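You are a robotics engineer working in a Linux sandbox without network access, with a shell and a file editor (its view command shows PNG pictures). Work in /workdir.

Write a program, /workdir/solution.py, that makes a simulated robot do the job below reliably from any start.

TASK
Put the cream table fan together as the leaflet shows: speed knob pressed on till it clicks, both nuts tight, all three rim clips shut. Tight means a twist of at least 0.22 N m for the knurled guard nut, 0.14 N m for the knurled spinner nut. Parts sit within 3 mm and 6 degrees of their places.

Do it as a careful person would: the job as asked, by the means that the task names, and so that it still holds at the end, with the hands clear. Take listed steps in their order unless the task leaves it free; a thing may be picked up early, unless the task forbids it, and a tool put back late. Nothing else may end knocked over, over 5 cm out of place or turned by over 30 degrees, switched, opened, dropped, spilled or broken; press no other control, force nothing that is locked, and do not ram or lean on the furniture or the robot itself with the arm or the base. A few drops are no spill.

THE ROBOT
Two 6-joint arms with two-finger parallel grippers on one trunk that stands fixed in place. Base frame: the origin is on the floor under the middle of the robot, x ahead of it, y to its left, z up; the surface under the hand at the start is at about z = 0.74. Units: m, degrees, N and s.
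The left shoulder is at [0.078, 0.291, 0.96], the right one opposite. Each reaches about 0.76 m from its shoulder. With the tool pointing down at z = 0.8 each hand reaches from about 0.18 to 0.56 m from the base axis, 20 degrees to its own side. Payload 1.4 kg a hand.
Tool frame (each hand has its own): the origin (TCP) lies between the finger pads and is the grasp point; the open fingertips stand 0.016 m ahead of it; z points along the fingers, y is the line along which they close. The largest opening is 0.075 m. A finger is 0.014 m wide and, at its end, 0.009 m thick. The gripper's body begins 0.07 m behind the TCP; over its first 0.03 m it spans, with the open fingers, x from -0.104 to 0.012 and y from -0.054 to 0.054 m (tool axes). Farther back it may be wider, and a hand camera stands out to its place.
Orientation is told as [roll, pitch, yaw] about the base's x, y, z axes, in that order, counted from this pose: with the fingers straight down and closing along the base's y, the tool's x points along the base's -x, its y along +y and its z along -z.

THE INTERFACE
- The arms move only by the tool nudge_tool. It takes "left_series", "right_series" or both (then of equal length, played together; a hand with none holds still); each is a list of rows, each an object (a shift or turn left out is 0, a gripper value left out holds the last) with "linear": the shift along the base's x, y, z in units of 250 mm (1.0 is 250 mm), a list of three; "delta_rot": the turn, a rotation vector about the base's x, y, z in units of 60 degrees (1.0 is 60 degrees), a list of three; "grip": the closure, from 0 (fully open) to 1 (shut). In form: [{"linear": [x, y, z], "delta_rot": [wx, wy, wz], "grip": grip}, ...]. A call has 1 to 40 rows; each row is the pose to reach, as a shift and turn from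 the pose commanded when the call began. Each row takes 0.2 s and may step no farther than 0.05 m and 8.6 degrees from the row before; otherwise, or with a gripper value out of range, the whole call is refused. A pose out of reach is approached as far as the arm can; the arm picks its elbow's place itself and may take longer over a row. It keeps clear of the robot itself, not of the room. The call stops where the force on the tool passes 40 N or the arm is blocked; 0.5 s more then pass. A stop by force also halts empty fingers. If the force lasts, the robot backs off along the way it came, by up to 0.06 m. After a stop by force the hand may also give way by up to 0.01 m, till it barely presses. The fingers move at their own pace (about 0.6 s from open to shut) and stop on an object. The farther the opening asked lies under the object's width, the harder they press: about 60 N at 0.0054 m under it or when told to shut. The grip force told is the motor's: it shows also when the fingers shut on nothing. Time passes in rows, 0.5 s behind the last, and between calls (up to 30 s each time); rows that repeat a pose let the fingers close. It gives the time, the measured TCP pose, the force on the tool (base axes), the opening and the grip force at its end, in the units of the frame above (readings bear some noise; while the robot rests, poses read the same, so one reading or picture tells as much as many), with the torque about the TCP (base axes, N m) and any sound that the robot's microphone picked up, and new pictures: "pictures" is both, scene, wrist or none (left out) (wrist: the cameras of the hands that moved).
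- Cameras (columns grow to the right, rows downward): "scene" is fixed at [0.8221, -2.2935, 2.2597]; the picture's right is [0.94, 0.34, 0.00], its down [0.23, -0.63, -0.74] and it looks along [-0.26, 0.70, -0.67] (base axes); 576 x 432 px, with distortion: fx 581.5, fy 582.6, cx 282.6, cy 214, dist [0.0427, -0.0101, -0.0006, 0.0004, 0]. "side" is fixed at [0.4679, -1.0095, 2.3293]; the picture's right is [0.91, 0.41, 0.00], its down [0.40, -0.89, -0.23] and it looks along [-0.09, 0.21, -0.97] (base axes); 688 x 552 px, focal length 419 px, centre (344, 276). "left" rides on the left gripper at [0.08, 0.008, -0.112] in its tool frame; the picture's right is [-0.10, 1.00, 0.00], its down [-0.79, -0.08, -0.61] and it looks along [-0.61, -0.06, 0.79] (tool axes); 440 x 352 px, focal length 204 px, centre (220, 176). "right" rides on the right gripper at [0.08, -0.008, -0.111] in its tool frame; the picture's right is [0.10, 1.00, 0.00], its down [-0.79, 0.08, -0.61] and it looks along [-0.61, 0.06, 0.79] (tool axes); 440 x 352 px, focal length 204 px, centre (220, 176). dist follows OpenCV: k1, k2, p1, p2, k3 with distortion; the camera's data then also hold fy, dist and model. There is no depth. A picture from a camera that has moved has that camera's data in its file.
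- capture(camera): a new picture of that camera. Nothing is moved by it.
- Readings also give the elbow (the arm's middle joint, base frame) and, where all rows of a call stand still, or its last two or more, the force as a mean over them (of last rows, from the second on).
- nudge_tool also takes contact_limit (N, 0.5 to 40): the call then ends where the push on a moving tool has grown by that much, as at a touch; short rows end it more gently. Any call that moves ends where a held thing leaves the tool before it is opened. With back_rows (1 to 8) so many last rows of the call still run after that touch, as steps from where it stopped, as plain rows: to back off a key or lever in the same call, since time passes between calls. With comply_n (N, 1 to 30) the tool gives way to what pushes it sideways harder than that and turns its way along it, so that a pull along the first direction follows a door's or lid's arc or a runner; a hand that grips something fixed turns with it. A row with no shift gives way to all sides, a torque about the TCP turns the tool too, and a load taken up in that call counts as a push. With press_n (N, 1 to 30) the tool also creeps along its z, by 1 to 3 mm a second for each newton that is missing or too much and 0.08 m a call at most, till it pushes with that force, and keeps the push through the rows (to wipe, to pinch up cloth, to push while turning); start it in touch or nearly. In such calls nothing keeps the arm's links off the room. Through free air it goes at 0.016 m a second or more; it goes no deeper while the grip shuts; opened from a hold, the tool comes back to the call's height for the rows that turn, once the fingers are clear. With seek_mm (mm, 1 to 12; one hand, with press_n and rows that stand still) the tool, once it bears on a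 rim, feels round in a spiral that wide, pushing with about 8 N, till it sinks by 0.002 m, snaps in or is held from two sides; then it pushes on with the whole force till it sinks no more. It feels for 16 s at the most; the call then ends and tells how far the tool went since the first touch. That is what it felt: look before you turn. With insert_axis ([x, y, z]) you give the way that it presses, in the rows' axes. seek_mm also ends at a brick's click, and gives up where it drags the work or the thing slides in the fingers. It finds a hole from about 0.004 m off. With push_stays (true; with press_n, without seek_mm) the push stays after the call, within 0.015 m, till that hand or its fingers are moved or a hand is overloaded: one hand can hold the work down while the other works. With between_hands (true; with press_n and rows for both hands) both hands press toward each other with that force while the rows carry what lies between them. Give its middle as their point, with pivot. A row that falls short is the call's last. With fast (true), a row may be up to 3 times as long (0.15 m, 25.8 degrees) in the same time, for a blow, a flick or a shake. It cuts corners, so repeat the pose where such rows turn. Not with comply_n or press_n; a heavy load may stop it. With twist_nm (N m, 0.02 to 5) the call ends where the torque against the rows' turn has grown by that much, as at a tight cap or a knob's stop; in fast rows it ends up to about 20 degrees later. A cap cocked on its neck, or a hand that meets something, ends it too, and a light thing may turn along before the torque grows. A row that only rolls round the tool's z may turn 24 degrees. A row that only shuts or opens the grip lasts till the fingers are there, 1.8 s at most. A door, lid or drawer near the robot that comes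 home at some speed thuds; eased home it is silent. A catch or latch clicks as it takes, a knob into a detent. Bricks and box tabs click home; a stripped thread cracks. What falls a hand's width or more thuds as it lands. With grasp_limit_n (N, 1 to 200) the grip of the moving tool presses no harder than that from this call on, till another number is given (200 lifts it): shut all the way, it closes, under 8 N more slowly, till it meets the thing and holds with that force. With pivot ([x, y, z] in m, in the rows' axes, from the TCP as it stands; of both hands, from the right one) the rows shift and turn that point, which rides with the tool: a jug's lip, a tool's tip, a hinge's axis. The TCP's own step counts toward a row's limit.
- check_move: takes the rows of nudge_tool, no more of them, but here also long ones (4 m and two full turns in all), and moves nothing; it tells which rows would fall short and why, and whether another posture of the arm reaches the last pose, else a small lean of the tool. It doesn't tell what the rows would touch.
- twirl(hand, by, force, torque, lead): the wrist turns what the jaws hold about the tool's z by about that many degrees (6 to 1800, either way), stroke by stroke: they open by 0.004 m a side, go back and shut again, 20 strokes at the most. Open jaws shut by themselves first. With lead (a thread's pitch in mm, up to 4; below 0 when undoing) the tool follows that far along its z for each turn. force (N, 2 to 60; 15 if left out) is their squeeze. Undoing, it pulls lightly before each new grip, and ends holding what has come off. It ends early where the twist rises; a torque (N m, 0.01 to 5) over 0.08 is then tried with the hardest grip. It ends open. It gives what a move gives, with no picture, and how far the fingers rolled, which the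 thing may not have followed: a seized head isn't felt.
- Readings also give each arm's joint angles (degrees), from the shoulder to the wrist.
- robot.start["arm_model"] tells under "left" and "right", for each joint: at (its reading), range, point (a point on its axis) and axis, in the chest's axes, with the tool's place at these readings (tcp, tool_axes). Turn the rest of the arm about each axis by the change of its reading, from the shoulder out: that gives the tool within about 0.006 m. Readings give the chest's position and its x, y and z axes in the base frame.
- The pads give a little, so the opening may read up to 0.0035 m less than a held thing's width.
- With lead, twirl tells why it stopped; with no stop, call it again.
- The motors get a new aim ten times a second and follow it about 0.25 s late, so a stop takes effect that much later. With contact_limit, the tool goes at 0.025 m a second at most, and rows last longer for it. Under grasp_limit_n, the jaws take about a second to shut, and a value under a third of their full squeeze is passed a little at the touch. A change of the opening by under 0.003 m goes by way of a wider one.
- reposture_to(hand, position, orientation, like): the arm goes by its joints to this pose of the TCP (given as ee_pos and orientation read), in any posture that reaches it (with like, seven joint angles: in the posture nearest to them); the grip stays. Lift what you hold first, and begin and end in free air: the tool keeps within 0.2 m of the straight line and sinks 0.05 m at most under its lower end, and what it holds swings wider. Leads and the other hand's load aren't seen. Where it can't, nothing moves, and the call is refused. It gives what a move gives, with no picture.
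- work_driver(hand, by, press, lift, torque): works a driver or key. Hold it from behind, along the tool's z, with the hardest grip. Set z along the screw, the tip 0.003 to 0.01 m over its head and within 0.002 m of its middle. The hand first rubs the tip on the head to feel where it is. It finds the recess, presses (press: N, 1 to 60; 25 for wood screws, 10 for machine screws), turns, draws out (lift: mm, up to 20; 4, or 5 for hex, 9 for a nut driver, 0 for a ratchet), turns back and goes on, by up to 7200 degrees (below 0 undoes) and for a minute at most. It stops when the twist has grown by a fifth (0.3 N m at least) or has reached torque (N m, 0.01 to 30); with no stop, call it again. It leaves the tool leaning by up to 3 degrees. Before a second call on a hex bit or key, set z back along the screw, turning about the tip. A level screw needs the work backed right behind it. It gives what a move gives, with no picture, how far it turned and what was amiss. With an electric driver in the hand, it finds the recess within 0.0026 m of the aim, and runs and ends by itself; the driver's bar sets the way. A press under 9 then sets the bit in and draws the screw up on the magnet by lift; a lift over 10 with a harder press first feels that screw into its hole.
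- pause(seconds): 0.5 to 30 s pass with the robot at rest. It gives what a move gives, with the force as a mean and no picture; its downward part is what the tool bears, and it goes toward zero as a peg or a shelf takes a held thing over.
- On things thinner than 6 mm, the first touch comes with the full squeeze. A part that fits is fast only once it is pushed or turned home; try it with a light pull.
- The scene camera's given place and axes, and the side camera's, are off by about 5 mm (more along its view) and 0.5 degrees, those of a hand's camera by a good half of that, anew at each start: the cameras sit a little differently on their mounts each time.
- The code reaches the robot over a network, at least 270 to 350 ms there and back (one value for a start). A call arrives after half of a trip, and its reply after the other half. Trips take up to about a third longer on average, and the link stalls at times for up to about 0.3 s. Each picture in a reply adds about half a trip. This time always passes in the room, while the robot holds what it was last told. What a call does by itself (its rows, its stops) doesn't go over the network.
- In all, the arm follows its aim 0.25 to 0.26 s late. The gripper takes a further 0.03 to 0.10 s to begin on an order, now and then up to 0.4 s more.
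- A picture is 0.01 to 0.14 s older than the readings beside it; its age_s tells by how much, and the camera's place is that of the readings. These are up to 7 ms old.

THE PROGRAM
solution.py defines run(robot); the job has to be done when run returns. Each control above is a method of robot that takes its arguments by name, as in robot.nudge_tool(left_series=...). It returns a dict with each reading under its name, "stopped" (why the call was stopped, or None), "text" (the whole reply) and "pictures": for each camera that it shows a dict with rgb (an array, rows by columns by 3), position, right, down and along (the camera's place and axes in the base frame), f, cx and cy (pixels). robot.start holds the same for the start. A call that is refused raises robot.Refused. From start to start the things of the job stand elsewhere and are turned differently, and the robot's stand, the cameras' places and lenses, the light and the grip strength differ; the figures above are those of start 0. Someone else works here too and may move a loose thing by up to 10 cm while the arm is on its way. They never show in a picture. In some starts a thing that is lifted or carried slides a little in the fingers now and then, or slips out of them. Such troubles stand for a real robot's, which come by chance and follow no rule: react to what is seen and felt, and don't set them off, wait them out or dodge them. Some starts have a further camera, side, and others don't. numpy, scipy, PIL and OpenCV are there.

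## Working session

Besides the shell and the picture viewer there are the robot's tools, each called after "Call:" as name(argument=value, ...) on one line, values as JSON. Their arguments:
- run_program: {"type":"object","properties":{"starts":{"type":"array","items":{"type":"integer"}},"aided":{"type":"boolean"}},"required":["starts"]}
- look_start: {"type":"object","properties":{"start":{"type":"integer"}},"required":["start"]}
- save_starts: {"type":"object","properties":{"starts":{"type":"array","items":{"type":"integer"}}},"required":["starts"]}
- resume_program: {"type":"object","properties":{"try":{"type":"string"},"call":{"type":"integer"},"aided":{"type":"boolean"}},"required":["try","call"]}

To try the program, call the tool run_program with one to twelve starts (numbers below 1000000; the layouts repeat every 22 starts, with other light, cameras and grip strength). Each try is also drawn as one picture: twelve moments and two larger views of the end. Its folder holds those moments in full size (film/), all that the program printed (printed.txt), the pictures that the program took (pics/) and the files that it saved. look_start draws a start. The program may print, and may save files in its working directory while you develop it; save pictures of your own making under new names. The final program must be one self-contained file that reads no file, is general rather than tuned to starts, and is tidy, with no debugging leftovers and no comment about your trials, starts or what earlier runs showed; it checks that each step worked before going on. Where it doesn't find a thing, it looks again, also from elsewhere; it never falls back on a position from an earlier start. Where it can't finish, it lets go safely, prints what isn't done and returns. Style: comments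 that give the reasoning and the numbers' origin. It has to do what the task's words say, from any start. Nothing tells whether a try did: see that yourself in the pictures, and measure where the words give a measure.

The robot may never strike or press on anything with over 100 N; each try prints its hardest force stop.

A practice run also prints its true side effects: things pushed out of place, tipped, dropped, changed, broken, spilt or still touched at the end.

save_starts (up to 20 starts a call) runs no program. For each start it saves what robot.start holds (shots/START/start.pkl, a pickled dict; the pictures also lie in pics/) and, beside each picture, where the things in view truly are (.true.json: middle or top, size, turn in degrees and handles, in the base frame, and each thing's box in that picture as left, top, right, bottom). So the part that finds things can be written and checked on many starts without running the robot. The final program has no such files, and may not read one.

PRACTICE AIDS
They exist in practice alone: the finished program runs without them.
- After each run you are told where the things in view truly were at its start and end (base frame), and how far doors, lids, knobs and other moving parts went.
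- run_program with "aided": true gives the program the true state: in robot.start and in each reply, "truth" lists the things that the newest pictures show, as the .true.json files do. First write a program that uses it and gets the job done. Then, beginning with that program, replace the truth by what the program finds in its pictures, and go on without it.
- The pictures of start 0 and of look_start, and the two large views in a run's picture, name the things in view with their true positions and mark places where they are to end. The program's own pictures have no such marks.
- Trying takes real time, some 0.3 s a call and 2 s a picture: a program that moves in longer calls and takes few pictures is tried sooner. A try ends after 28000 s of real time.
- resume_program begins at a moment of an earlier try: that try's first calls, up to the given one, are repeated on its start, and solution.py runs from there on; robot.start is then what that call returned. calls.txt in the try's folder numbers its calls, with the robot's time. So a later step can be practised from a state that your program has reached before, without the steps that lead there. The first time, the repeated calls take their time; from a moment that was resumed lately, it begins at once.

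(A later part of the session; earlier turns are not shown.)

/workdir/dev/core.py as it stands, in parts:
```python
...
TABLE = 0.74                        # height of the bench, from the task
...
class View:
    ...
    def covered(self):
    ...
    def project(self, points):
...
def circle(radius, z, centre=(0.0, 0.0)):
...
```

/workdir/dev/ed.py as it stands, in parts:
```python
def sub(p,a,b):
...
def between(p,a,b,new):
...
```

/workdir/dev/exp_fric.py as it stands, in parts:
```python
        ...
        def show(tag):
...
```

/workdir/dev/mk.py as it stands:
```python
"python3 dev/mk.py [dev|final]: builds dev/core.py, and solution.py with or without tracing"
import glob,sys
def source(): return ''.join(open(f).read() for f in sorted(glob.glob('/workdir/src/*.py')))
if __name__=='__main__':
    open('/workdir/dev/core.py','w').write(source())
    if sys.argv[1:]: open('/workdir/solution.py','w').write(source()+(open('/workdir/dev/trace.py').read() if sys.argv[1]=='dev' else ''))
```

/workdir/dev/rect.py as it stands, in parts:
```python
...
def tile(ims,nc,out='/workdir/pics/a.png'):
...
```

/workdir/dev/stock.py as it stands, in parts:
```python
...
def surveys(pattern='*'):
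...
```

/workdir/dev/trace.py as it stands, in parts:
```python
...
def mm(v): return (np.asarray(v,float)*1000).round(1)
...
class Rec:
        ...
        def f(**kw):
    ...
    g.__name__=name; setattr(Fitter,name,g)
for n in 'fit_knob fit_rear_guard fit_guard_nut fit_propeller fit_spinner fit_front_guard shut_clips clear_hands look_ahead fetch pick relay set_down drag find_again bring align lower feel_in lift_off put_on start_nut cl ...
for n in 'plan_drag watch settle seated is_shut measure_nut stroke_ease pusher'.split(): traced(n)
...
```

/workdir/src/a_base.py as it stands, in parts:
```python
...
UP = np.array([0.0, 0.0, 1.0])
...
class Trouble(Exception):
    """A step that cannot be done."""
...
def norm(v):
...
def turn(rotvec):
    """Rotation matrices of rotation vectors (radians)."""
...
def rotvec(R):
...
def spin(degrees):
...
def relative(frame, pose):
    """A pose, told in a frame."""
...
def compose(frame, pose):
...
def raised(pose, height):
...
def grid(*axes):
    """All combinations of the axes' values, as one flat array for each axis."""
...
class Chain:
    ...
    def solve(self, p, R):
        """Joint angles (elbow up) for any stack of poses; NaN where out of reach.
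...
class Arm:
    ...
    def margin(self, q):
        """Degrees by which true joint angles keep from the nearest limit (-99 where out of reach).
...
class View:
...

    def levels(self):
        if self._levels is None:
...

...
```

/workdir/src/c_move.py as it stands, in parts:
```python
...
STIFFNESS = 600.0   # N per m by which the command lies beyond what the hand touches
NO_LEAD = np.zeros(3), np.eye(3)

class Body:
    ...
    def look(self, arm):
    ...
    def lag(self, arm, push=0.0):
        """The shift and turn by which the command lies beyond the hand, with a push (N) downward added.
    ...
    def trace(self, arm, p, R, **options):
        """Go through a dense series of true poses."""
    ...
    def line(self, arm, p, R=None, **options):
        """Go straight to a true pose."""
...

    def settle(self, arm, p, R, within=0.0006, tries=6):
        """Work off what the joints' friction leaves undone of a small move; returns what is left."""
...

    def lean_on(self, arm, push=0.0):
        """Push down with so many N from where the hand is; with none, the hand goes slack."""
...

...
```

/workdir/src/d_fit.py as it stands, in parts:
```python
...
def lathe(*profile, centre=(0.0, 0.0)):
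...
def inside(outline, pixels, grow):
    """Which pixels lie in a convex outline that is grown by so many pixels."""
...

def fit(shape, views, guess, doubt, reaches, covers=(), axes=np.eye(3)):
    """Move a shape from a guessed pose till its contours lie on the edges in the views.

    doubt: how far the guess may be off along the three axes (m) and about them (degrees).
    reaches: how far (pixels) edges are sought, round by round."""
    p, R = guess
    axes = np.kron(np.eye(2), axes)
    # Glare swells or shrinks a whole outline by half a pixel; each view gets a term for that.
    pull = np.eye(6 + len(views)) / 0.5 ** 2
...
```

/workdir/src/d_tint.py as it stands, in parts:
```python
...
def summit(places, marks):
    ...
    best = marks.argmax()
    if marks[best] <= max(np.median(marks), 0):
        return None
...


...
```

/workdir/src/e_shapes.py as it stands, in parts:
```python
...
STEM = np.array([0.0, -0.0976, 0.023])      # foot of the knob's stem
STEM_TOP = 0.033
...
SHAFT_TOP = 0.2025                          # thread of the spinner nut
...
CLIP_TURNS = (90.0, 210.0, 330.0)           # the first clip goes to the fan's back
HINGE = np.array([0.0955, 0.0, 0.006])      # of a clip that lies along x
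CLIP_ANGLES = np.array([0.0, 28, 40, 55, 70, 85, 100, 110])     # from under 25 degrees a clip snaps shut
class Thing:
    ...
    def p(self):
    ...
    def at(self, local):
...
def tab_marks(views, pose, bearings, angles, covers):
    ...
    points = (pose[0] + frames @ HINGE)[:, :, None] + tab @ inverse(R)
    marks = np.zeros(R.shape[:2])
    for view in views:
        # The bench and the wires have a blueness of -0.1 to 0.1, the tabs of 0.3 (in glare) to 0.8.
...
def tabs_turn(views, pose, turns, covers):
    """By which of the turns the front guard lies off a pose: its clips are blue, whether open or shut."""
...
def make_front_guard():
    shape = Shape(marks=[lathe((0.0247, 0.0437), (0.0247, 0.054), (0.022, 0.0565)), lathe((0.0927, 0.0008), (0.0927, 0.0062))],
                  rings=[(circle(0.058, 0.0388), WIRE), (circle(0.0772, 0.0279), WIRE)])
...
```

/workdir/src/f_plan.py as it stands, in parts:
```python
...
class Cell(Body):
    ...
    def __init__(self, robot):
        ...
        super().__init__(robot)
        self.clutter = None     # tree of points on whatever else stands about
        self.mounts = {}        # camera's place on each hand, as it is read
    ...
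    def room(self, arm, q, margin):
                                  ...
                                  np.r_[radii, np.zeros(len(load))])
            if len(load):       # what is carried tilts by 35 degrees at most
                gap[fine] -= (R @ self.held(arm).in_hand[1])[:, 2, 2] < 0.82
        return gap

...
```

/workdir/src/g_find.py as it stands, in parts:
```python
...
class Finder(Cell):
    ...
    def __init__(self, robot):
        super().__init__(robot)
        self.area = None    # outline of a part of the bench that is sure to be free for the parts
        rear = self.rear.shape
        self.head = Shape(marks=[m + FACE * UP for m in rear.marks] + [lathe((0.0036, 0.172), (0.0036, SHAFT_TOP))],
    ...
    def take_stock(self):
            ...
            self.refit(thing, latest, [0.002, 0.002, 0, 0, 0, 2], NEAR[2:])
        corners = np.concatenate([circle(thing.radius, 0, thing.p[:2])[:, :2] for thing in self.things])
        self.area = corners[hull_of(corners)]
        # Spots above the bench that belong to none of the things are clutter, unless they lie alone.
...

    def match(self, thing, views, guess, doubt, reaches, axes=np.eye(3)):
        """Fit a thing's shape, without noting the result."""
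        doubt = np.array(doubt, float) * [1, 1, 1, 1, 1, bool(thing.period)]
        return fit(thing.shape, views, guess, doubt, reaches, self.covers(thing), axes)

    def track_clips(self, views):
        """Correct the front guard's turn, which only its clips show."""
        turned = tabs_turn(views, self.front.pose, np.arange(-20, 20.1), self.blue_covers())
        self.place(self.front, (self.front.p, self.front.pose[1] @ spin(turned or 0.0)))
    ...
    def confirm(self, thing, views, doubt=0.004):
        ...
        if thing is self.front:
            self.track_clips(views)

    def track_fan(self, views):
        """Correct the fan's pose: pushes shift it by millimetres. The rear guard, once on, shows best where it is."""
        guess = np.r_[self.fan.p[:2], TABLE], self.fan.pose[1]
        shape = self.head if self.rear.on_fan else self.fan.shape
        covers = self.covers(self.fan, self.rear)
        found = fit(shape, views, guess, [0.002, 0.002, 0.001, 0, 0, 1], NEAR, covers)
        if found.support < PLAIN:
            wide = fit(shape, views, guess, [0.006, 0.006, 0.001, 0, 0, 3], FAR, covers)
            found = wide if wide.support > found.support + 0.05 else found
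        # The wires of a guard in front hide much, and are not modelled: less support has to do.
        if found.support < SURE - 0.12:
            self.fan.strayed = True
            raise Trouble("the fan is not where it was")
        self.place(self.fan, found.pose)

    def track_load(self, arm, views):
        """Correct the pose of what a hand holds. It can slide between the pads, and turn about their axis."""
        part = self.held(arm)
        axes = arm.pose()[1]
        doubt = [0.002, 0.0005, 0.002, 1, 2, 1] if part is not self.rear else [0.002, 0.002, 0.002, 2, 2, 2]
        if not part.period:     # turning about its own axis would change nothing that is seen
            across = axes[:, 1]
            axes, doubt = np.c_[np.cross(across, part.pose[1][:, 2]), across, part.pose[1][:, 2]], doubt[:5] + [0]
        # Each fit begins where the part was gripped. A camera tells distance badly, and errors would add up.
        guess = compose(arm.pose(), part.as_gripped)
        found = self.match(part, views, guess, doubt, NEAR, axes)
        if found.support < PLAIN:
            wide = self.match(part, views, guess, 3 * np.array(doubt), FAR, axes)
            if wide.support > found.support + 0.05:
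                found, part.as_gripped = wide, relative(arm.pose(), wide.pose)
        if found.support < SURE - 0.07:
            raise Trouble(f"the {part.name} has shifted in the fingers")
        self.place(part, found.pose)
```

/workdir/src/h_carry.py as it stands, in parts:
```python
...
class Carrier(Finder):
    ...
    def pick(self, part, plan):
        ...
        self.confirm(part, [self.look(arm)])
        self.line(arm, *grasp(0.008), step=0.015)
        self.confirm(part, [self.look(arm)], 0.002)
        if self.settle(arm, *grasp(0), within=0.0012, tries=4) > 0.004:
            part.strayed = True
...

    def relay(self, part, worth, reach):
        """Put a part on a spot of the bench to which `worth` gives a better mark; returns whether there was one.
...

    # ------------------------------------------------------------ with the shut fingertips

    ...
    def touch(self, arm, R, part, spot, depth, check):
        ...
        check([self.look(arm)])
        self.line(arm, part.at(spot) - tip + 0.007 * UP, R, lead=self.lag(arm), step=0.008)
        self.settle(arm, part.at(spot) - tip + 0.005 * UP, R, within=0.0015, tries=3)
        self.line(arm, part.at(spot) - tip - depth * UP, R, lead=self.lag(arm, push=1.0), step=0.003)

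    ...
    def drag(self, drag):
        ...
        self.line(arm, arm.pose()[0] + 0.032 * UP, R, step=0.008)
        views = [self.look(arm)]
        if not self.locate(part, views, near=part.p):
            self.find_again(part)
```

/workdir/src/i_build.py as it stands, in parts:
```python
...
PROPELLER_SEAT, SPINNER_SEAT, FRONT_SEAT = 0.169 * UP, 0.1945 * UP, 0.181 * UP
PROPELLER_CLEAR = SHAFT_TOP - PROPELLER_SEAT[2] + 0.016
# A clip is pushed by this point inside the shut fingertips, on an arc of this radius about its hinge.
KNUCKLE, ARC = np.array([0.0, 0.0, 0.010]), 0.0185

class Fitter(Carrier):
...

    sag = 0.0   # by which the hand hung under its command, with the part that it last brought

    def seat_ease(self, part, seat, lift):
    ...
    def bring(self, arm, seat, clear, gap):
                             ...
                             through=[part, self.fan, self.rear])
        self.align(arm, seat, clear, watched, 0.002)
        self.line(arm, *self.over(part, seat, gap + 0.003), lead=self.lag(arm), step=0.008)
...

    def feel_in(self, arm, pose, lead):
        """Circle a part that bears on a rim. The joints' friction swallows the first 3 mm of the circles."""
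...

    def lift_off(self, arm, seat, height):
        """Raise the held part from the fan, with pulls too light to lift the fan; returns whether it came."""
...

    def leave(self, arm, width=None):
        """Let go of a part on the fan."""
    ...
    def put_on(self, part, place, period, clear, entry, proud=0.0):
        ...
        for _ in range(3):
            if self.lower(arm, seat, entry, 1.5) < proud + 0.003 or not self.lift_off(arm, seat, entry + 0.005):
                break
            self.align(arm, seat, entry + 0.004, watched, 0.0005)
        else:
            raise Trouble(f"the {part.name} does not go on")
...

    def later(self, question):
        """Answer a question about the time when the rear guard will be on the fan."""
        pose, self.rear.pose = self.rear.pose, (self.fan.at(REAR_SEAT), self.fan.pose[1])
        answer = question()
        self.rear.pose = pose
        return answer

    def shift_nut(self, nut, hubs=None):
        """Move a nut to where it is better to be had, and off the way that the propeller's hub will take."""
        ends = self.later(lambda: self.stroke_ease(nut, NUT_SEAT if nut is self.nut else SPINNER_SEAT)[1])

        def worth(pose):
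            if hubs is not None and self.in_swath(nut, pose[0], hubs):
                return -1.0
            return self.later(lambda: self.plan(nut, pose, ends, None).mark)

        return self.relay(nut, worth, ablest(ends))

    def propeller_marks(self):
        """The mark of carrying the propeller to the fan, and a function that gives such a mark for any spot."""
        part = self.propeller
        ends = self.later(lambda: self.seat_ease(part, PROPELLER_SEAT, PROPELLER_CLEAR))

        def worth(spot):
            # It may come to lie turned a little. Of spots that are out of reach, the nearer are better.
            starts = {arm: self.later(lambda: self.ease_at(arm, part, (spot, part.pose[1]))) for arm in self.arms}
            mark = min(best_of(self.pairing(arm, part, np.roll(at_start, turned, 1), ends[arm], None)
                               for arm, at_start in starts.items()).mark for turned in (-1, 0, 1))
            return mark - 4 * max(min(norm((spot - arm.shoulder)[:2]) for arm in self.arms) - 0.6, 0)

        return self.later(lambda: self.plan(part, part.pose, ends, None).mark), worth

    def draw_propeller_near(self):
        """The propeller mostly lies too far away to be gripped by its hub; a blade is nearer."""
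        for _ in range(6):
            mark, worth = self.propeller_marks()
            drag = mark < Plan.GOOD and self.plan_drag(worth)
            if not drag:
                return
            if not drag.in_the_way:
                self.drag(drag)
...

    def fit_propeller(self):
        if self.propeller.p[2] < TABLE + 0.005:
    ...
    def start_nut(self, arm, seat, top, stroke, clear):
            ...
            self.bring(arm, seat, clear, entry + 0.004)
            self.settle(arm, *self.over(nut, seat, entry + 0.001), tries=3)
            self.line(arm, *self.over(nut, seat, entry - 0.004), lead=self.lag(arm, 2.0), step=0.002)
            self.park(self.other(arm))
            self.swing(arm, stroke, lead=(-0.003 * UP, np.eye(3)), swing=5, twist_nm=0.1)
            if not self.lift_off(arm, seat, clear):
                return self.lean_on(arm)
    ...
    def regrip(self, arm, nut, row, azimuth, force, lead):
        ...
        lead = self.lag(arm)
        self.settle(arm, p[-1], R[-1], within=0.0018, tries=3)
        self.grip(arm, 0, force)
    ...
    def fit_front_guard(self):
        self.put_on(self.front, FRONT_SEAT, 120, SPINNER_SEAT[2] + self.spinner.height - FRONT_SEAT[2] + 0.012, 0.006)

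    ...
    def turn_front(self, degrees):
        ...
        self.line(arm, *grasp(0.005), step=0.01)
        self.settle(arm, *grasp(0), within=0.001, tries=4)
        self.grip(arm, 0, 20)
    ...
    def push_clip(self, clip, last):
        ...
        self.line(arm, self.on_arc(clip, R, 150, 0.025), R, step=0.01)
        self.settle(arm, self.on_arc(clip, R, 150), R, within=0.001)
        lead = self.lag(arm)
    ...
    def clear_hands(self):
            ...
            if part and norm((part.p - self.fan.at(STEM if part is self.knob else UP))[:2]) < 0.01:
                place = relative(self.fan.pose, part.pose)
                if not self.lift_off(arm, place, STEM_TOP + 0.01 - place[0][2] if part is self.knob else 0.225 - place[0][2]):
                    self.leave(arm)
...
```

View /workdir/pics/a.png

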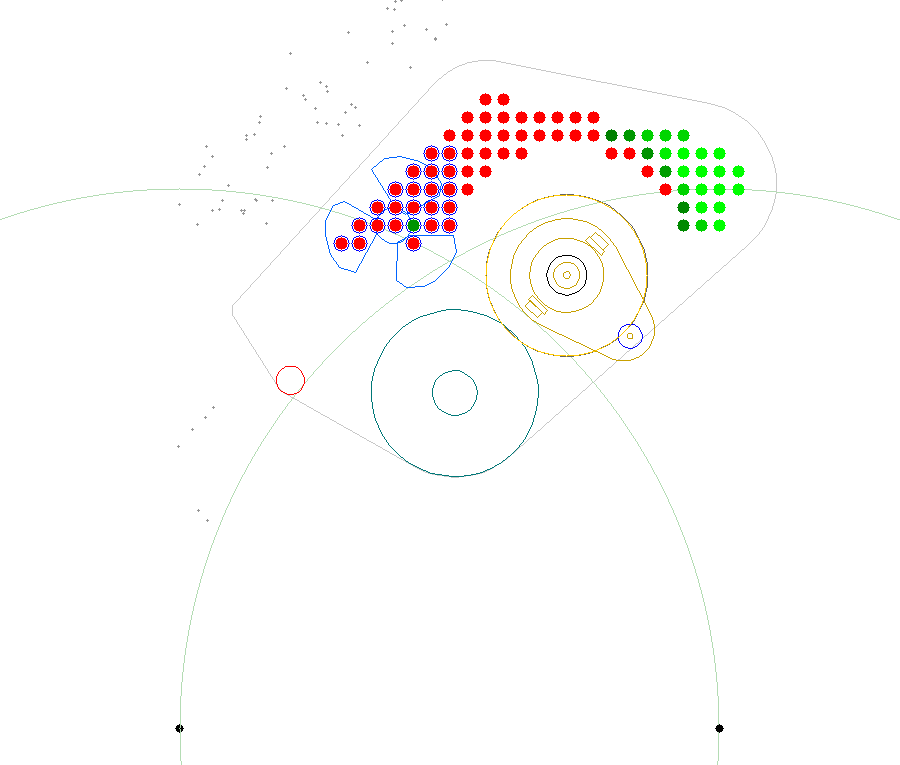

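```bash
cd /workdir; export OMP_NUM_THREADS=1 OPENBLAS_NUM_THREADS=1; ls dev dev/surveys; cat dev/stock.py dev/loc.py
```

```text
dev:
__pycache__
again.py
cal
cal.py
calposes.pkl
clips.py
core.py
core0.py
crop.py
dry.py
ed.py
exp.py
exp_fric.py
fitkin.py
fric.py
harness.py
kin.py
lib.py
loc.py
maps.py
meas.py
mk.py
mont.py
offline.py
precal.py
rect.py
sfm.py
st.py
state
steps.py
stock.py
survey.py
surveys
tr.sh
trace.py
tru.py

dev/surveys:
026_start44.pkl
026_start45.pkl
026_start46.pkl
026_start47.pkl
026_start48.pkl
026_start49.pkl
026_start50.pkl
026_start51.pkl
026_start52.pkl
026_start53.pkl
026_start54.pkl
027_start0.pkl
027_start1.pkl
"cache the calibrated first survey of traced runs: python3 dev/stock.py run...; surveys() yields them"
import sys; sys.path.insert(0,'/workdir/dev')
from again import *
import core
def cache(run):
    class Done(Exception): pass
    keep={}
    def patch(M):
        def locate(s,thing,views,**k): keep['V']=views; raise Stop
        M.Fitter.locate=locate
    M,b,L=again(run,patch=patch)
    save(run,b,keep['V'],M.T.truth,L[0][2] and reply(run,L,0))
def save(run,b,V,truth,start):
    chain=lambda c:(c.home,c.limits,c.points,c.axes,c.tcp,c.frame)
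    pickle.dump(dict(start=start,truth=truth,arms=[(chain(a.levelled),a.errors) for a in b.arms],
      views=[{**{k:x for k,x in v.__dict__.items() if k not in('arm','spots','looks','_levels','_covered')},'hand':v.arm.name} for v in V]),open(f'/workdir/dev/surveys/{run}.pkl','wb'))
NAMES={'fan':'cream table fan','speed knob':'speed knob','rear guard':'rear guard','guard nut':'knurled guard nut','propeller':'blue propeller','spinner nut':'knurled spinner nut','front guard':'front guard'}
def load(f):
    st=pickle.load(open(f,'rb'))
    class R: start=st['start']
    b=core.Fitter(R)
    for a,(lv,e) in zip(b.arms,st['arms']): a.levelled=core.Chain(*lv); a.set_errors(e)
    V=[]
    for d in st['views']:
        v=core.View.__new__(core.View); v.__dict__.update(d); v._levels=v._covered=None; v.arm=getattr(b,d['hand']); V.append(v)
    T={}
    for t in b.things:
        x=st['truth'][NAMES[t.name]]; c=np.array(x['centre'])
        if t.name=='fan': c=c+0.03*core.heading(x['yaw']+90)
        T[t.name]=np.r_[c[:2],0.74],x['yaw']+6*(t.name=='propeller')
    return b,V,T
def surveys(pattern='*'):
    for f in sorted(glob.glob(f'/workdir/dev/surveys/{pattern}.pkl')): yield (os.path.basename(f)[:-4],*load(f))
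if __name__=='__main__':
    for run in sys.argv[1:]: cache(run)
import sys,time; sys.path.insert(0,'/workdir/dev')
from stock import *
from core import *
np.set_printoptions(linewidth=200,suppress=True,precision=2)
for name,b,V,T in surveys(sys.argv[1]):
    out=name[9:]+' '
    for t in b.things:
        others=[o for o in b.things if o is not t and o.pose is not None]
        allowed=lambda feet: np.min([np.ones(len(feet))]+[o.distance(feet+0.008*UP) for o in others],0)>0.6*t.radius
        yaws=np.arange(0,t.period,10.0) if t.period and not t.turn_in else [0.0]
        C=t.sign.search(V,yaws,allowed)
        k=next((k for k,(l,g) in enumerate(C) if norm((g[0]-T[t.name][0])[:2])<0.035),None)
        if k is None: out+=' | %s NONE'%t.name[:4]; continue
        F=[fit(t.shape,V,g,[0.006,0.006,0.006,0,0,5*(len(yaws)>1)],(7,5,4,3,2,1.5),b.covers(t)) for l,g in C[:max(k+1,2)]]
        t.pose=F[k].pose
        out+=' | %s #%d l%.2f s%.2f/%.2f'%(t.name[:4],k,C[k][0],F[k].support,max([f.support for j,f in enumerate(F) if j!=k]+[0]))
        if len(yaws)>1: out+=' y%.0f'%wrap(t.yaw-T[t.name][1],t.period)
    print(out.replace('0.','.'),flush=True)
```

```bash
cd /workdir; export OMP_NUM_THREADS=1 OPENBLAS_NUM_THREADS=1; cat > /tmp/a.py <<'E'
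import sys; sys.path.insert(0,'/workdir/dev')
from stock import *
from core import *
ims=[]
for name,b,V,T in surveys():
    if name[9:] not in('44','47','50','53','54','0'): continue
    x,y=np.meshgrid(np.arange(0.95,0.05,-0.002),np.arange(0.55,-0.55,-0.002),indexing='ij'); P=np.stack([x,y,0*x+TABLE],-1)
    S=[]
    for v in V:
        im=v.rgb.astype('f4'); im[v.covered()]=np.nan
        S.append(cv2.remap(im,np.clip(v.project(P),-9,9999).astype('f4'),None,cv2.INTER_LINEAR,borderValue=(np.nan,)*3))
    m=np.nan_to_num(np.nanmedian(S,0)).astype('u1')[...,::-1].copy(); cv2.putText(m,name[9:],(5,20),0,.7,(0,0,255),2)
    for a in b.arms: cv2.circle(m,(int((0.55-a.shoulder[1])/.002),int((0.95-a.shoulder[0])/.002)),300,(0,255,0),1)
    ims.append(m)
tile(ims,3)
E
python3 /tmp/a.py 2>&1 | grep -v Warn
```

```text
  m=np.nan_to_num(np.nanmedian(S,0)).astype('u1')[...,::-1].copy(); cv2.putText(m,name[9:],(5,20),0,.7,(0,0,255),2)
```

View /workdir/pics/a.png

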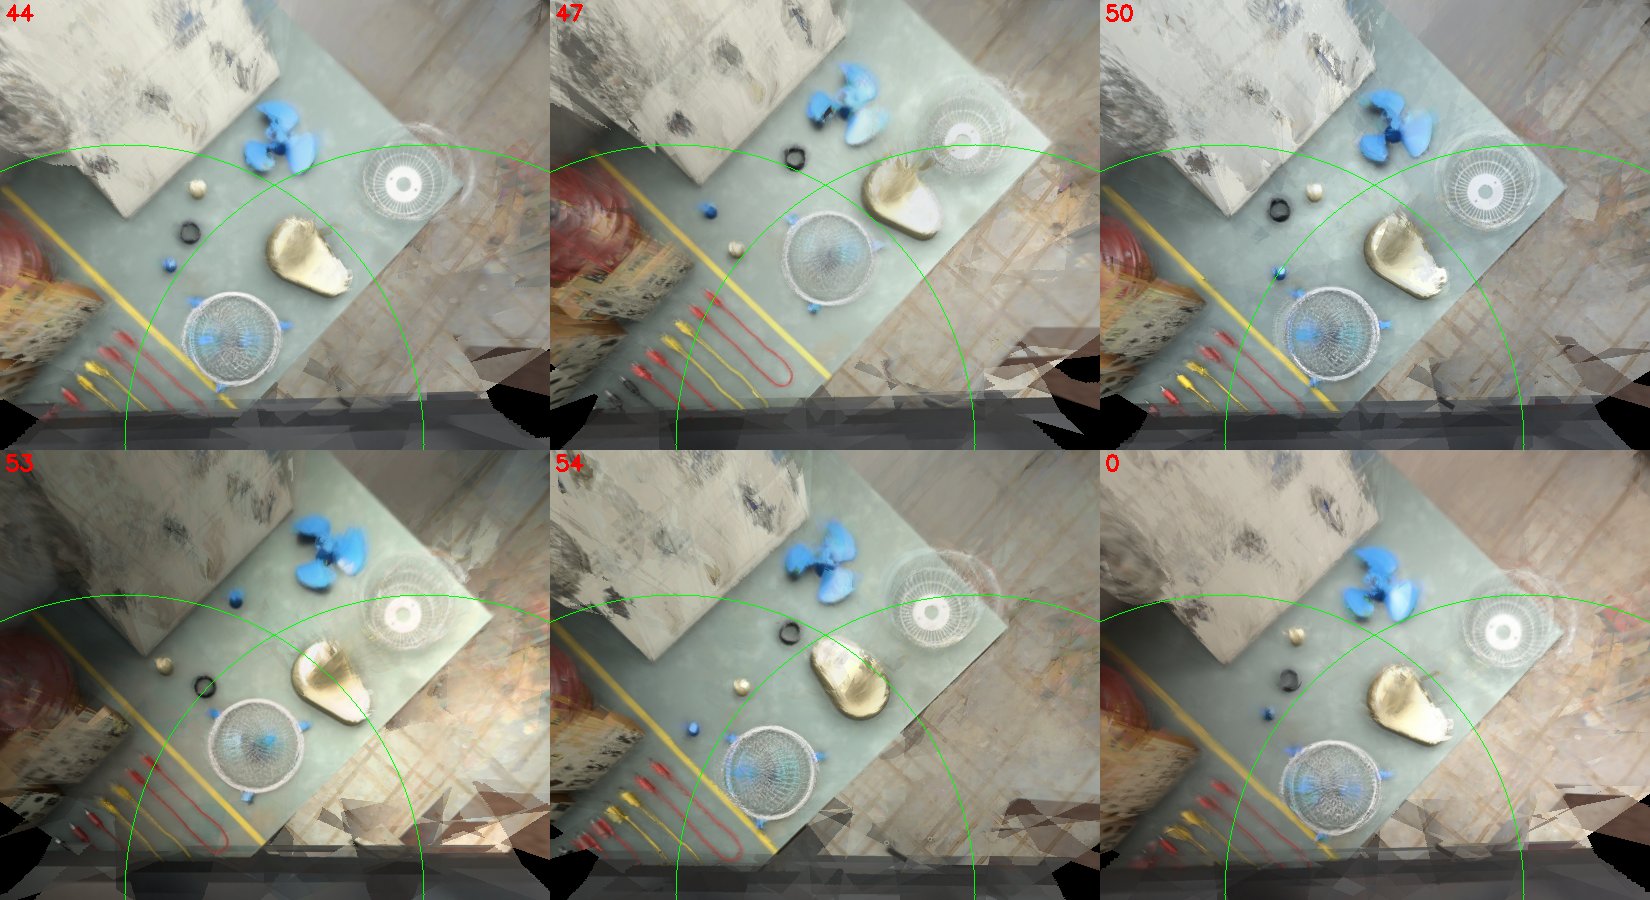

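```bash
cd /workdir; export OMP_NUM_THREADS=1 OPENBLAS_NUM_THREADS=1; cp -r src dev/src_028; cat dev/ed.py
cat > /tmp/e.py <<'E'
import sys; sys.path.insert(0,'dev'); from ed import *
between('c_move.py','    def settle(self','    def lean_on','''    def settle(self, arm, p, R, within=0.0006, tries=3):
        """Come down on a pose by a hop; returns by how much it is missed.

        The joints' friction leaves a millimetre or two of a sideways move undone, and sets that free on the way
        down. After a hop the hand lags behind its command just as it will further down, to about 0.4 mm."""
        hop = next((hop for hop in (HOP, HOP / 2) if arm.margin(arm.solve(p + hop * UP, R)) > 0), 0.0)
        heights = hop * np.sin(np.linspace(0, np.pi, 11))[1:, None]
        for _ in range(tries):
            self.trace(arm, p + heights * UP, np.array([R] * len(heights)), lead=self.lag(arm), step=0.003, swing=4)
            miss, swing = arm.pose()[0] - p, np.degrees(norm(rotvec(R @ arm.pose()[1].T)))
            if norm(miss * [1, 1, 0.4]) < within and swing < 1000 * within:
                break
        return norm(miss)

''')
sub('c_move.py','''NO_LEAD = ''','''HOP = 0.014         # friction swallows up to 8 mm of a move that turns back
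NO_LEAD = ''')
sub('d_fit.py','covers=(), axes=np.eye(3)):','covers=(), axes=np.eye(3), pivot=None):')
sub('d_fit.py','''and about them (degrees).
''','''and about them (degrees), at a pivot.
''')
sub('d_fit.py','''    axes = np.kron(np.eye(2), axes)
''','''    to_pivot = np.eye(6)
    if pivot is not None:
        to_pivot[3:, :3] = np.cross(np.eye(3), pivot - p)
    axes = to_pivot @ np.kron(np.eye(2), axes)
''')
sub('d_tint.py','''    if marks[best] <= max(np.median(marks), 0):''','''    if marks[best] <= max(np.median(marks), marks[0], marks[-1], 0):''')
sub('e_shapes.py','''    marks = np.zeros(R.shape[:2])
''','''    covers = list(covers) + [pose[0] + CAP @ pose[1].T]      # the cap is as blue as the tabs
    marks = np.zeros(R.shape[:2])
''')
sub('e_shapes.py','''HINGE = np''','''CAP = lathe((0.0247, 0.0437), (0.0247, 0.054), (0.022, 0.0565))    # on the front guard
HINGE = np''')
sub('e_shapes.py','''marks=[lathe((0.0247, 0.0437), (0.0247, 0.054), (0.022, 0.0565)), lathe(''','''marks=[CAP, lathe(''')
sub('a_base.py','''    def levels(self):''','''    def match_up(self, seen, true):
        """Move the camera so that what it shows at one pose comes to be at another."""
        self.p, self.R = compose(true, relative(seen, (self.p, self.R)))

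    def levels(self):''')
# finder
sub('g_find.py','''    def match(self, thing, views, guess, doubt, reaches, axes=np.eye(3)):''','''    def match(self, thing, views, guess, doubt, reaches, axes=np.eye(3), pivot=None):''')
sub('g_find.py','self.covers(thing), axes)','self.covers(thing), axes, pivot)')
sub('g_find.py','''    def track_clips(self, views):
        """Correct the front guard's turn, which only its clips show."""
        turned = tabs_turn(views, self.front.pose, np.arange(-20, 20.1), self.blue_covers())''','''    def track_clips(self, views, doubt):
        """Correct the front guard's turn, which only its clips show, by up to so many degrees."""
        turned = tabs_turn(views, self.front.pose, np.arange(-doubt, doubt + 0.1), self.blue_covers())''')
sub('g_find.py','''            self.track_clips(views)
''','''            self.track_clips(views, 10)
''')
sub('i_build.py','self.track_clips(views)','self.track_clips(views, 66 if len(clips) > 1 else 15)')
sub('g_find.py','''        corners = np.concatenate([circle(thing.radius, 0, thing.p[:2])[:, :2] for thing in self.things])
''','''        corners = np.concatenate([circle(t.radius, 0, t.p[:2]) for t in self.things] + [self.fan.at(circle(0.03, 0, STEM[:2]))])[:, :2]
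''')
sub('g_find.py','''        self.area = None    # outline of a part of the bench that is sure to be free for the parts
''','')
sub('f_plan.py','''        self.clutter = None ''','''        self.area = None        # outline of a part of the bench that is sure to be free for the parts
        self.clutter = None ''')
sub('f_plan.py','''            if len(load):       # what is carried tilts by 35 degrees at most
                gap[fine] -= (R @ self.held(arm).in_hand[1])[:, 2, 2] < 0.82
''','''            if len(load):       # what is carried tilts by 35 degrees at most, and stays over the bench
                spot, axes = compose((p, R), self.held(arm).in_hand)
                gap[fine] -= (axes[:, 2, 2] < 0.82) | ~inside(self.area, spot[:, :2], 0.0)
''')
between('g_find.py','    def track_fan',None,'''    def track_fan(self, views):
        """Correct the fan's pose: pushes shift it by millimetres. The rear guard, once on, shows best where it is.

        The two arms disagree by a millimetre or two. The first view has the say, and the others are matched up
        to it, so that they tell truly where a part is beside the fan."""
        guess = np.r_[self.fan.p[:2], TABLE], self.fan.pose[1]
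        shape = self.head if self.rear.on_fan else self.fan.shape
        covers = self.covers(self.fan, self.rear)
        found = fit(shape, views, guess, [0.002, 0.002, 0.001, 0, 0, 1], NEAR, covers)
        if found.support < PLAIN:
            wide = fit(shape, views, guess, [0.006, 0.006, 0.001, 0, 0, 3], FAR, covers)
            found = wide if wide.support > found.support + 0.05 else found
        if len(views) > 1:
            found = fit(shape, views[:1], found.pose, [0.001, 0.001, 0.0005, 0, 0, 0.4], NEAR[1:], covers)
            for view in views[1:]:
                view.match_up(fit(shape, [view], found.pose, [0.0015] * 3 + [0.3] * 3, NEAR[1:], covers).pose, found.pose)
            found.support = fit(shape, views, found.pose, np.zeros(6), NEAR[-1:], covers).support
        # The wires of a guard in front hide much, and are not modelled: less support has to do.
        if found.support < SURE - 0.12:
            self.fan.strayed = True
            raise Trouble("the fan is not where it was")
        self.place(self.fan, found.pose)

    def track_load(self, arm, views):
        """Correct the pose of what a hand holds. It can slide between the pads, and turn about their axis."""
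        part = self.held(arm)
        pads, axes = arm.pose()
        doubt = np.array([0.002, 0.0007, 0.002, 1, 2, 1] if part is not self.rear else [0.002, 0.001, 0.002, 2, 2, 2])
        if not part.period:     # turning about its own axis would change nothing that is seen
            axes = np.c_[np.cross(axes[:, 1], part.pose[1][:, 2]), axes[:, 1], part.pose[1][:, 2]]
        # Each fit begins where the part was gripped. A camera tells distance badly, and errors would add up.
        guess = compose(arm.pose(), part.as_gripped)
        found = self.match(part, views, guess, doubt, NEAR, axes, pads)
        slid = found
        for slide in 3.5 * doubt * np.r_[np.zeros((1, 6)), np.eye(6), -np.eye(6)]:
            if slid.support < PLAIN:
                swing = turn(axes @ np.radians(slide[3:]))
                start = pads + axes @ slide[:3] + swing @ (guess[0] - pads), swing @ guess[1]
                slid = max(slid, self.match(part, views, start, 3 * doubt, FAR, axes, pads), key=lambda f: f.support)
        if slid.support > found.support + 0.07:
            found, part.as_gripped = slid, relative(arm.pose(), slid.pose)
        if found.support < SURE - 0.07:
            raise Trouble(f"the {part.name} has shifted in the fingers")
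        self.place(part, found.pose)
''')
# carrying
sub('h_carry.py','''        self.line(arm, *grasp(0.008), step=0.015)
''','''        self.line(arm, *grasp(0.008), step=0.008)
''')
sub('h_carry.py','within=0.0012, tries=4) > 0.004','within=0.0012) > 0.004')
sub('h_carry.py','''        self.line(arm, part.at(spot) - tip + 0.007 * UP, R, lead=self.lag(arm), step=0.008)
        self.settle(arm, part.at(spot) - tip + 0.005 * UP, R, within=0.0015, tries=3)
''','''        self.line(arm, part.at(spot) - tip + 0.012 * UP, R, step=0.005)
        self.settle(arm, part.at(spot) - tip + 0.005 * UP, R, within=0.0015)
''')
sub('h_carry.py','''        views = [self.look(arm)]
        if not self.locate(part, views, near=part.p):
            self.find_again(part)''','''        if not self.refit(part, [self.look(arm)], [0.006, 0.006, 0.001, 0, 0, 4], FAR):
            self.find_again(part)''')
between('h_carry.py','    def relay(self','    # ------------------------------------------------------------ with the shut','''    def plan_relay(self, part, worth, reach, but=()):
        """A carry to a spot of the bench to which `worth` gives a better mark, and that goal; or None.

        reach: the arm that will most likely take the part on from there; but: things that do not count."""
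        spots = np.transpose(grid(np.arange(0.2, 0.8, 0.02), np.arange(-0.4, 0.4, 0.02), [TABLE]))
        space = self.space(part, spots, but)
        spots, space = spots[space > 0.012], space[space > 0.012]
        # A hand has the most freedom about half a metre from its shoulder.
        order = np.abs(norm((spots - reach.shoulder)[:, :2]) - 0.5) - np.minimum(space, 0.06) + 0.1 * norm(spots - part.p)
        starts = {arm: self.ease_at(arm, part, part.pose) for arm in self.arms}
        best, goal, tried = Plan(worth(part.pose) + 0.2), None, 0
        for spot in spots[np.argsort(order)]:
            first = best_of(self.pairing(arm, part, at_start, self.ease_at(arm, part, (spot, part.pose[1])), None)
                            for arm, at_start in starts.items() if at_start.max() > 0)
            if first.mark:
                pose, tried = (spot, part.pose[1] @ spin(first.turned)), tried + 1
                second = worth(pose)
                first.mark = min(first.mark + 0.3, second) + 0.01 * second
                if first.mark > best.mark:
                    best, goal = first, pose
            if best.mark > Plan.GOOD + 0.3 or tried > (25 if goal else 80):
                break
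        return goal and (best, goal)

    def relay(self, part, worth, reach):
        """Put a part on a spot of the bench to which `worth` gives a better mark; returns whether there was one."""
        found = self.plan_relay(part, worth, reach)
        if found:
            self.pick(part, found[0])
            self.set_down(found[0].arm, found[1])
        return bool(found)

    def supposing(self, thing, pose, question):
        """Answer a question as if a thing were at another pose."""
        real, thing.pose = thing.pose, pose
        answer = question()
        thing.pose = real
        return answer

''')
# building
sub('i_build.py','''    sag = 0.0   # by which the hand hung under its command, with the part that it last brought
''','''    hanging = NO_LEAD   # the lag of the hand that last came down through free air with a part
''')
between('i_build.py','        self.align(arm, seat, clear, watched, 0.002)','    def feel_in','''        self.track_both(arm, watched)
        self.settle(arm, *self.over(part, seat, clear), within=0.0025)
        self.line(arm, *self.over(part, seat, gap), lead=self.lag(arm), step=0.006)
        self.align(arm, seat, gap, watched)
        return watched

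    def track_both(self, arm, watched):
        views = self.both_views(arm, watched)
        self.track_fan(views)
        self.track_load(arm, views)

    def align(self, arm, seat, height, watched):
        """Look and correct till the held part hangs plumb over its seat."""
        part = self.held(arm)
        for _ in range(4):
            self.track_both(arm, watched)
            beside, above = self.offset(part, seat[0])
            askew = np.degrees(norm(rotvec(part.pose[1] @ (self.fan.pose[1] @ seat[1]).T)))
            off = max(beside, askew / 1500, abs(above - height) / 5)
            if off > 0.0006:
                self.settle(arm, *self.over(part, seat, height))
            if off < 0.0015:
                break
        self.hanging = self.lag(arm)

    def pushing(self, push):
        """The lead with which a part that is let down bears on its seat with so many N."""
        return self.hanging[0] - push / STIFFNESS * UP, self.hanging[1]

    def lower(self, arm, seat, entry):
        """Let the held part down on its seat, which it meets at the height `entry`; returns how high it stays.

        From here on the fan guides the part, and correcting would only shove the fan."""
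        part = self.held(arm)
        above = lambda: self.offset(part, seat[0])[1]
        if entry > 0.008:
            self.line(arm, *self.over(part, seat, entry - 0.006), lead=self.hanging, step=0.002)
            if above() > entry - 0.002:
                self.feel_in(arm, self.over(part, seat, entry - 0.006), self.hanging)
            if above() > entry - 0.002:
                return above()
        self.line(arm, *self.over(part, seat, 0), lead=self.pushing(1.5), step=0.003)
        if part is self.rear and above() > 0.002:     # it may stand on the pins
            rocked = [self.over(part, (seat[0], seat[1] @ spin(angle)), 0) for angle in 3 * np.sin(np.linspace(0, 4 * np.pi, 25))]
            self.trace(arm, *map(np.array, zip(*rocked)), lead=self.pushing(2.0), step=0.003)
        return above()

''')
between('i_build.py','    def lift_off','    def leave','''    def lift_off(self, arm, place, height):
        """Raise the held part from its place, with pulls too light to lift the fan; returns whether it came."""
        part = self.held(arm)
        seat = place, spin(part.yaw - self.fan.yaw)
        while self.offset(part, place)[1] < height - 0.003:
            before = self.offset(part, place)[1]
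            self.line(arm, *self.over(part, seat, before + 0.013), lead=self.hanging, step=0.004)
            if self.offset(part, place)[1] < before + 0.003:
                return False
        return True

''')
sub('i_build.py','''            if self.lower(arm, seat, entry, 1.5) < proud + 0.003 or not self.lift_off(arm, seat, entry + 0.005):
                break
            self.align(arm, seat, entry + 0.004, watched, 0.0005)
''','''            if self.lower(arm, seat, entry) < proud + 0.003:
                break
            if not self.lift_off(arm, place, entry + 0.004):
                self.line(arm, *self.over(part, seat, 0), lead=self.pushing(3.0), step=0.003)
                break
            self.settle(arm, *self.over(part, seat, entry + 0.004), within=0.001)
            self.align(arm, seat, entry + 0.004, watched)
''')
sub('i_build.py','''            self.settle(arm, *self.over(nut, seat, entry + 0.001), tries=3)
            self.line(arm, *self.over(nut, seat, entry - 0.004), lead=self.lag(arm, 2.0), step=0.002)''','''            self.line(arm, *self.over(nut, seat, entry - 0.004), lead=self.pushing(1.0), step=0.002)''')
sub('i_build.py','if not self.lift_off(arm, seat, clear):','if not self.lift_off(arm, seat[0], clear):')
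sub('i_build.py','''                place = relative(self.fan.pose, part.pose)
                if not self.lift_off(arm, place, STEM_TOP + 0.01 - place[0][2] if part is self.knob else 0.225 - place[0][2]):''','''                place = relative(self.fan.pose, part.pose)[0]
                if not self.lift_off(arm, place, (STEM_TOP + 0.01 if part is self.knob else 0.225) - place[2]):''')
sub('i_build.py','within=0.0018, tries=3)','within=0.0018)')
sub('i_build.py','''        self.settle(arm, p[-1], R[-1], within=0.0018)''','''        if norm(arm.pose()[0] - p[-1]) > 0.0018:
            self.settle(arm, p[-1], R[-1], within=0.0015)''')
sub('i_build.py','within=0.001, tries=4)','within=0.001)')
between('i_build.py','    def later(self','    def fit_propeller','''    def later(self, question):
        """Answer a question about the time when the rear guard will be on the fan."""
        return self.supposing(self.rear, (self.fan.at(REAR_SEAT), self.fan.pose[1]), question)

    def ends(self, part):
        """Each arm's ease in bringing a nut or the front guard to the fan."""
        if part is self.front:
            return self.later(lambda: self.seat_ease(part, FRONT_SEAT, FRONT_CLEAR))
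        return self.later(lambda: self.stroke_ease(part, NUT_SEAT if part is self.nut else SPINNER_SEAT)[1])

    def shift(self, part, taken=lambda spot: False):
        """Move a part whose turn is still to come to where it is better to be had, and off the spots that are taken."""
        ends = self.ends(part)
        worth = lambda pose: -1.0 if taken(pose[0]) else self.later(lambda: self.plan(part, pose, ends, part.period).mark)
        return self.relay(part, worth, ablest(ends))

    def make_room(self, part, worth, reach):
        """Move a later part off a spot where this one can be handed on; returns whether that was possible."""
        for other in (self.spinner, self.front):
            if other is not part and not other.on_fan:
                found = self.supposing(other, raised(other.pose, -1.0), lambda: self.plan_relay(part, worth, reach))
                if found and self.shift(other, lambda spot: norm(spot - found[1][0]) < part.span + other.span + 0.02):
                    return True
        return False

    def fetch(self, part, ends, period):
        """Pick a part up with a grasp that also works at its goal, first bringing it nearer if need be."""
        worth = lambda pose: self.plan(part, pose, ends, period).mark
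        for _ in range(4):
            mark = worth(part.pose)
            if mark >= Plan.GOOD or not (self.relay(part, worth, ablest(ends)) or not mark and self.make_room(part, worth, ablest(ends))):
                break
        plan = self.plan(part, part.pose, ends, period)
        if not plan.mark:
            raise Trouble(f"no hand can carry the {part.name} to the fan")
        self.pick(part, plan)
        return plan

    def propeller_marks(self):
        """A mark for where the propeller lies, and a function that gives such a mark for any spot.

        It is that of the carry to the fan; where a hand can at least pick it up and hand it on, it is up to 0.9."""
        part = self.propeller
        ends = self.later(lambda: self.seat_ease(part, PROPELLER_SEAT, PROPELLER_CLEAR))

        def worth(spot, turns=(-1, 0, 1)):      # a drag may turn it a little
            starts = {arm: self.later(lambda: self.ease_at(arm, part, (spot, part.pose[1]))) for arm in self.arms}
            mark = min(best_of(self.pairing(arm, part, np.roll(at_start, turned, 1), ends[arm], None)
                               for arm, at_start in starts.items()).mark for turned in turns)
            mark = max(mark, 0.9 * max((ease * self.holds[part].allowed).max() for ease in starts.values()))
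            # Of spots that are out of reach, the nearer are better.
            return mark or -4 * max(min(norm((spot - arm.shoulder)[:2]) for arm in self.arms) - 0.6, 0)

        return worth(part.p, [0]), worth

    def draw_propeller_near(self):
        """The propeller mostly lies too far away to be gripped by its hub; a blade is nearer."""
        for _ in range(6):
            mark, worth = self.propeller_marks()
            drag = mark < Plan.GOOD and self.plan_drag(worth)
            if not drag or drag.mark < mark + 0.05:
                return
            if not drag.in_the_way:
                self.drag(drag)
            elif not self.shift(drag.in_the_way[0], lambda spot: self.in_swath(drag.in_the_way[0], spot, drag.hubs)):
                return

    def look_ahead(self):
        """The mounted rear guard overhangs the bench: first move the parts to which it would bar the way."""
        for nut in (self.nut, self.spinner):
            if self.later(lambda: max(self.ease_at(arm, nut, nut.pose).max() for arm in self.arms)) < 0.3:
                self.shift(nut)
        mark, worth = self.propeller_marks()
        if mark < 0.5:
            drag = self.later(lambda: self.plan_drag(worth))
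            if not drag or drag.mark < 0.5:
                self.draw_propeller_near()

''')
sub('i_build.py','''120, SPINNER_SEAT[2] + self.spinner.height - FRONT_SEAT[2] + 0.012, 0.006)''','120, FRONT_CLEAR, 0.006)')
sub('i_build.py','''PROPELLER_CLEAR = SHAFT_TOP - PROPELLER_SEAT[2] + 0.016
''','''PROPELLER_CLEAR = SHAFT_TOP - PROPELLER_SEAT[2] + 0.016
FRONT_CLEAR = SPINNER_SEAT[2] + 0.019 - FRONT_SEAT[2] + 0.012     # over the spinner nut
''')
E
python3 /tmp/e.py && python3 dev/mk.py && sed -i 's/ touch shift_nut/ touch shift make_room/' dev/trace.py && (python3 dev/dry.py 3 9 13 18 10 0 1 2 4 5 6 > /tmp/d1.txt 2>&1 & python3 dev/dry.py 21 7 8 11 12 14 15 16 17 19 20 > /tmp/d2.txt 2>&1; wait; cat /tmp/d1.txt /tmp/d2.txt)
```

```text
def sub(p,a,b):
    p='/workdir/src/'+p; s=open(p).read(); assert s.count(a)==1,(p,s.count(a),a); open(p,'w').write(s.replace(a,b))
def between(p,a,b,new):
    p='/workdir/src/'+p; s=open(p).read(); assert s.count(a)==1,(p,s.count(a),a); i=s.index(a); j=s.index(b,i+1) if b else len(s); open(p,'w').write(s[:i]+new+s[j:])
3  spe:l1.8/0> spe:r1.8/35 press:r10 rea:r2.2/0 s100 gua:l1.6/35> gua:r1.6/30 DRAG:l89@119,dn1,m0.9 pro:l1.2/50> pro:r1.6/45> pro:r2.1/30 s100 spi:r1.8/35 fro:r2.1/35 cl3.5 cl4.1 cr4.0 | 305 calls 82 pics 37s
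9  spe:l1.3/45 press:r14 rea:r2.2/0 s100 gua:r1.6/30 DRAG:r110@-120,dn16,m2.1 pro:r2.1/40 s100 spi:l1.8/5> spi:r1.8/30 fro:r2.1/30 cl3.6 cr4.1 cr4.1 | 261 calls 73 pics 35s
13  spe:l1.8/20> spe:r1.8/35 !!! the right hand finds no free way to [ 0.463 -0.212  0.814] | 23 calls 6 pics 2s
18  spe:r1.8/40 press:r9 rea:r2.2/0 s100 gua:r1.5/40 DRAG:r150@-120,dn13,m2.1 pro:r2.1/40 s100 spi:r1.8/35 fro:r2.1/35 cl3.7 cr4.1 cr3.9 | 245 calls 70 pics 29s
10  spe:l1.3/45 press:l20 rea:r2.2/0 s100 gua:l1.6/25> gua:r1.6/25 DRAG:l110@135,dn-5,m2.1 pro:l2.1/35 s100 spi:r1.8/35 fro:r2.1/30 cr2.8 cl4.1 cr4.1 | 260 calls 73 pics 37s
0  spe:r1.8/35 press:r9 rea:r2.2/0 s100 gua:l1.6/30 pro:l1.3/50 s100 spi:l1.8/40 fro:l2.1/35 cl3.9 cl4.1 cr4.1 | 227 calls 68 pics 33s
1  spe:r1.8/35 press:r9 rea:r2.2/0 s100 gua:l1.6/50> gua:l1.5/35 DRAG:l70@120,dn-11,m2.1 pro:l2.1/40 s100 spi:l1.8/35 fro:r2.1/30 cl3.9 cl4.1 cr4.1 | 261 calls 73 pics 41s
2  spe:l1.5/40 !!! the left hand finds no free way to [ 0.368 -0.136  0.814] | 7 calls 3 pics 0s
4  spe:r1.8/35 press:r14 rea:r2.2/0 s100 gua:l1.5/40 DRAG:l49@-105,dn-18,m2.1 pro:r2.1/40 s100 spi:r1.8/35 fro:r2.1/40 cr4.1 cl3.6 cl4.1 | 243 calls 70 pics 38s
5  spe:l1.8/40 press:r9 rea:r2.2/0 s100 gua:l1.6/25 pro:l1.6/45 s100 spi:l1.8/30 fro:l2.1/35 cl4.0 cl4.1 cr4.1 | 224 calls 68 pics 40s
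6  spe:r1.8/35 press:r15 rea:r2.2/0 s100 gua:l1.5/30 pro:r1.3/45 s100 spi:l1.8/40 fro:l2.1/35 cl3.8 cl4.1 cr4.1 | 235 calls 68 pics 38s
21  spe:l1.3/45 press:l19 rea:r2.2/0 s100 gua:r1.5/40 DRAG:r69@-135,dn-6,m2.1 pro:r2.1/40 s100 spi:r1.6/40 fro:r2.1/30 cr2.8 cl4.1 cr4.1 | 237 calls 70 pics 41s
7  spe:r1.8/35 press:r9 rea:r2.2/0 s100 gua:r1.6/30 DRAG:r69@-135,dn-14,m2.1 pro:r2.1/40 s100 spi:r1.8/30 fro:l2.1/40 cl4.0 cl4.1 cr4.0 | 239 calls 70 pics 33s
8  spe:r1.5/40 press:r9 rea:r2.2/0 s100 gua:l1.6/45> gua:r1.6/25 DRAG:r90@-120,dn5,m2.1 pro:r1.9/40 s100 spi:r1.8/40 fro:r2.1/30 cl3.8 cl4.1 cr4.1 | 264 calls 73 pics 43s
11  spe:l1.8/40 press:r10 rea:r2.2/0 s100 gua:l1.5/35 DRAG:l29@-134,dn-15,m2.0 pro:r1.9/40 s100 spi:r1.8/35 fro:r2.1/30 cl3.9 cl4.1 cr4.1 | 239 calls 70 pics 37s
12  spe:l1.8/35 press:r15 rea:r2.2/0 s100 gua:l1.5/40 DRAG:l150@135,dn9,m2.1 pro:l1.6/35 s100 spi:l1.3/45 fro:r2.1/35 cl3.5 cl4.1 cr4.1 | 246 calls 70 pics 30s
14  spe:l1.8/40 press:r15 rea:r2.2/0 s100 gua:l1.5/35 pro:r1.4/45 s100 spi:r1.8/30 fro:r2.1/30 cl3.9 cl4.1 cr4.1 | 231 calls 68 pics 41s
15  spe:r1.8/35 press:r14 rea:r2.2/0 s100 gua:l1.5/35 pro:r1.3/45 s100 spi:l1.8/40 fro:l2.1/35 cl3.9 cl4.1 cr4.1 | 233 calls 68 pics 32s
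16  spe:r1.8/35 press:r10 s100 spi:l1.7/20> rea:r2.2/0 s100 gua:l1.5/35 pro:r1.3/45 s100 spi:l1.5/45 fro:r2.1/30 cl3.9 cl4.1 cr4.1 | 252 calls 71 pics 43s
17  spe:r1.8/35 !!! the right hand finds no free way to [ 0.461 -0.213  0.814] | 7 calls 3 pics 0s
19  spe:l1.8/40 press:r15 rea:r2.2/0 s100 gua:l1.5/35 pro:l1.7/45 s100 spi:r1.8/30 fro:r2.1/35 cl3.6 cl4.1 cr4.1 | 236 calls 68 pics 34s
20  spe:l1.6/5> spe:r1.5/35 !!! the right hand finds no free way to [ 0.431 -0.197  0.814] | 22 calls 6 pics 4s
```

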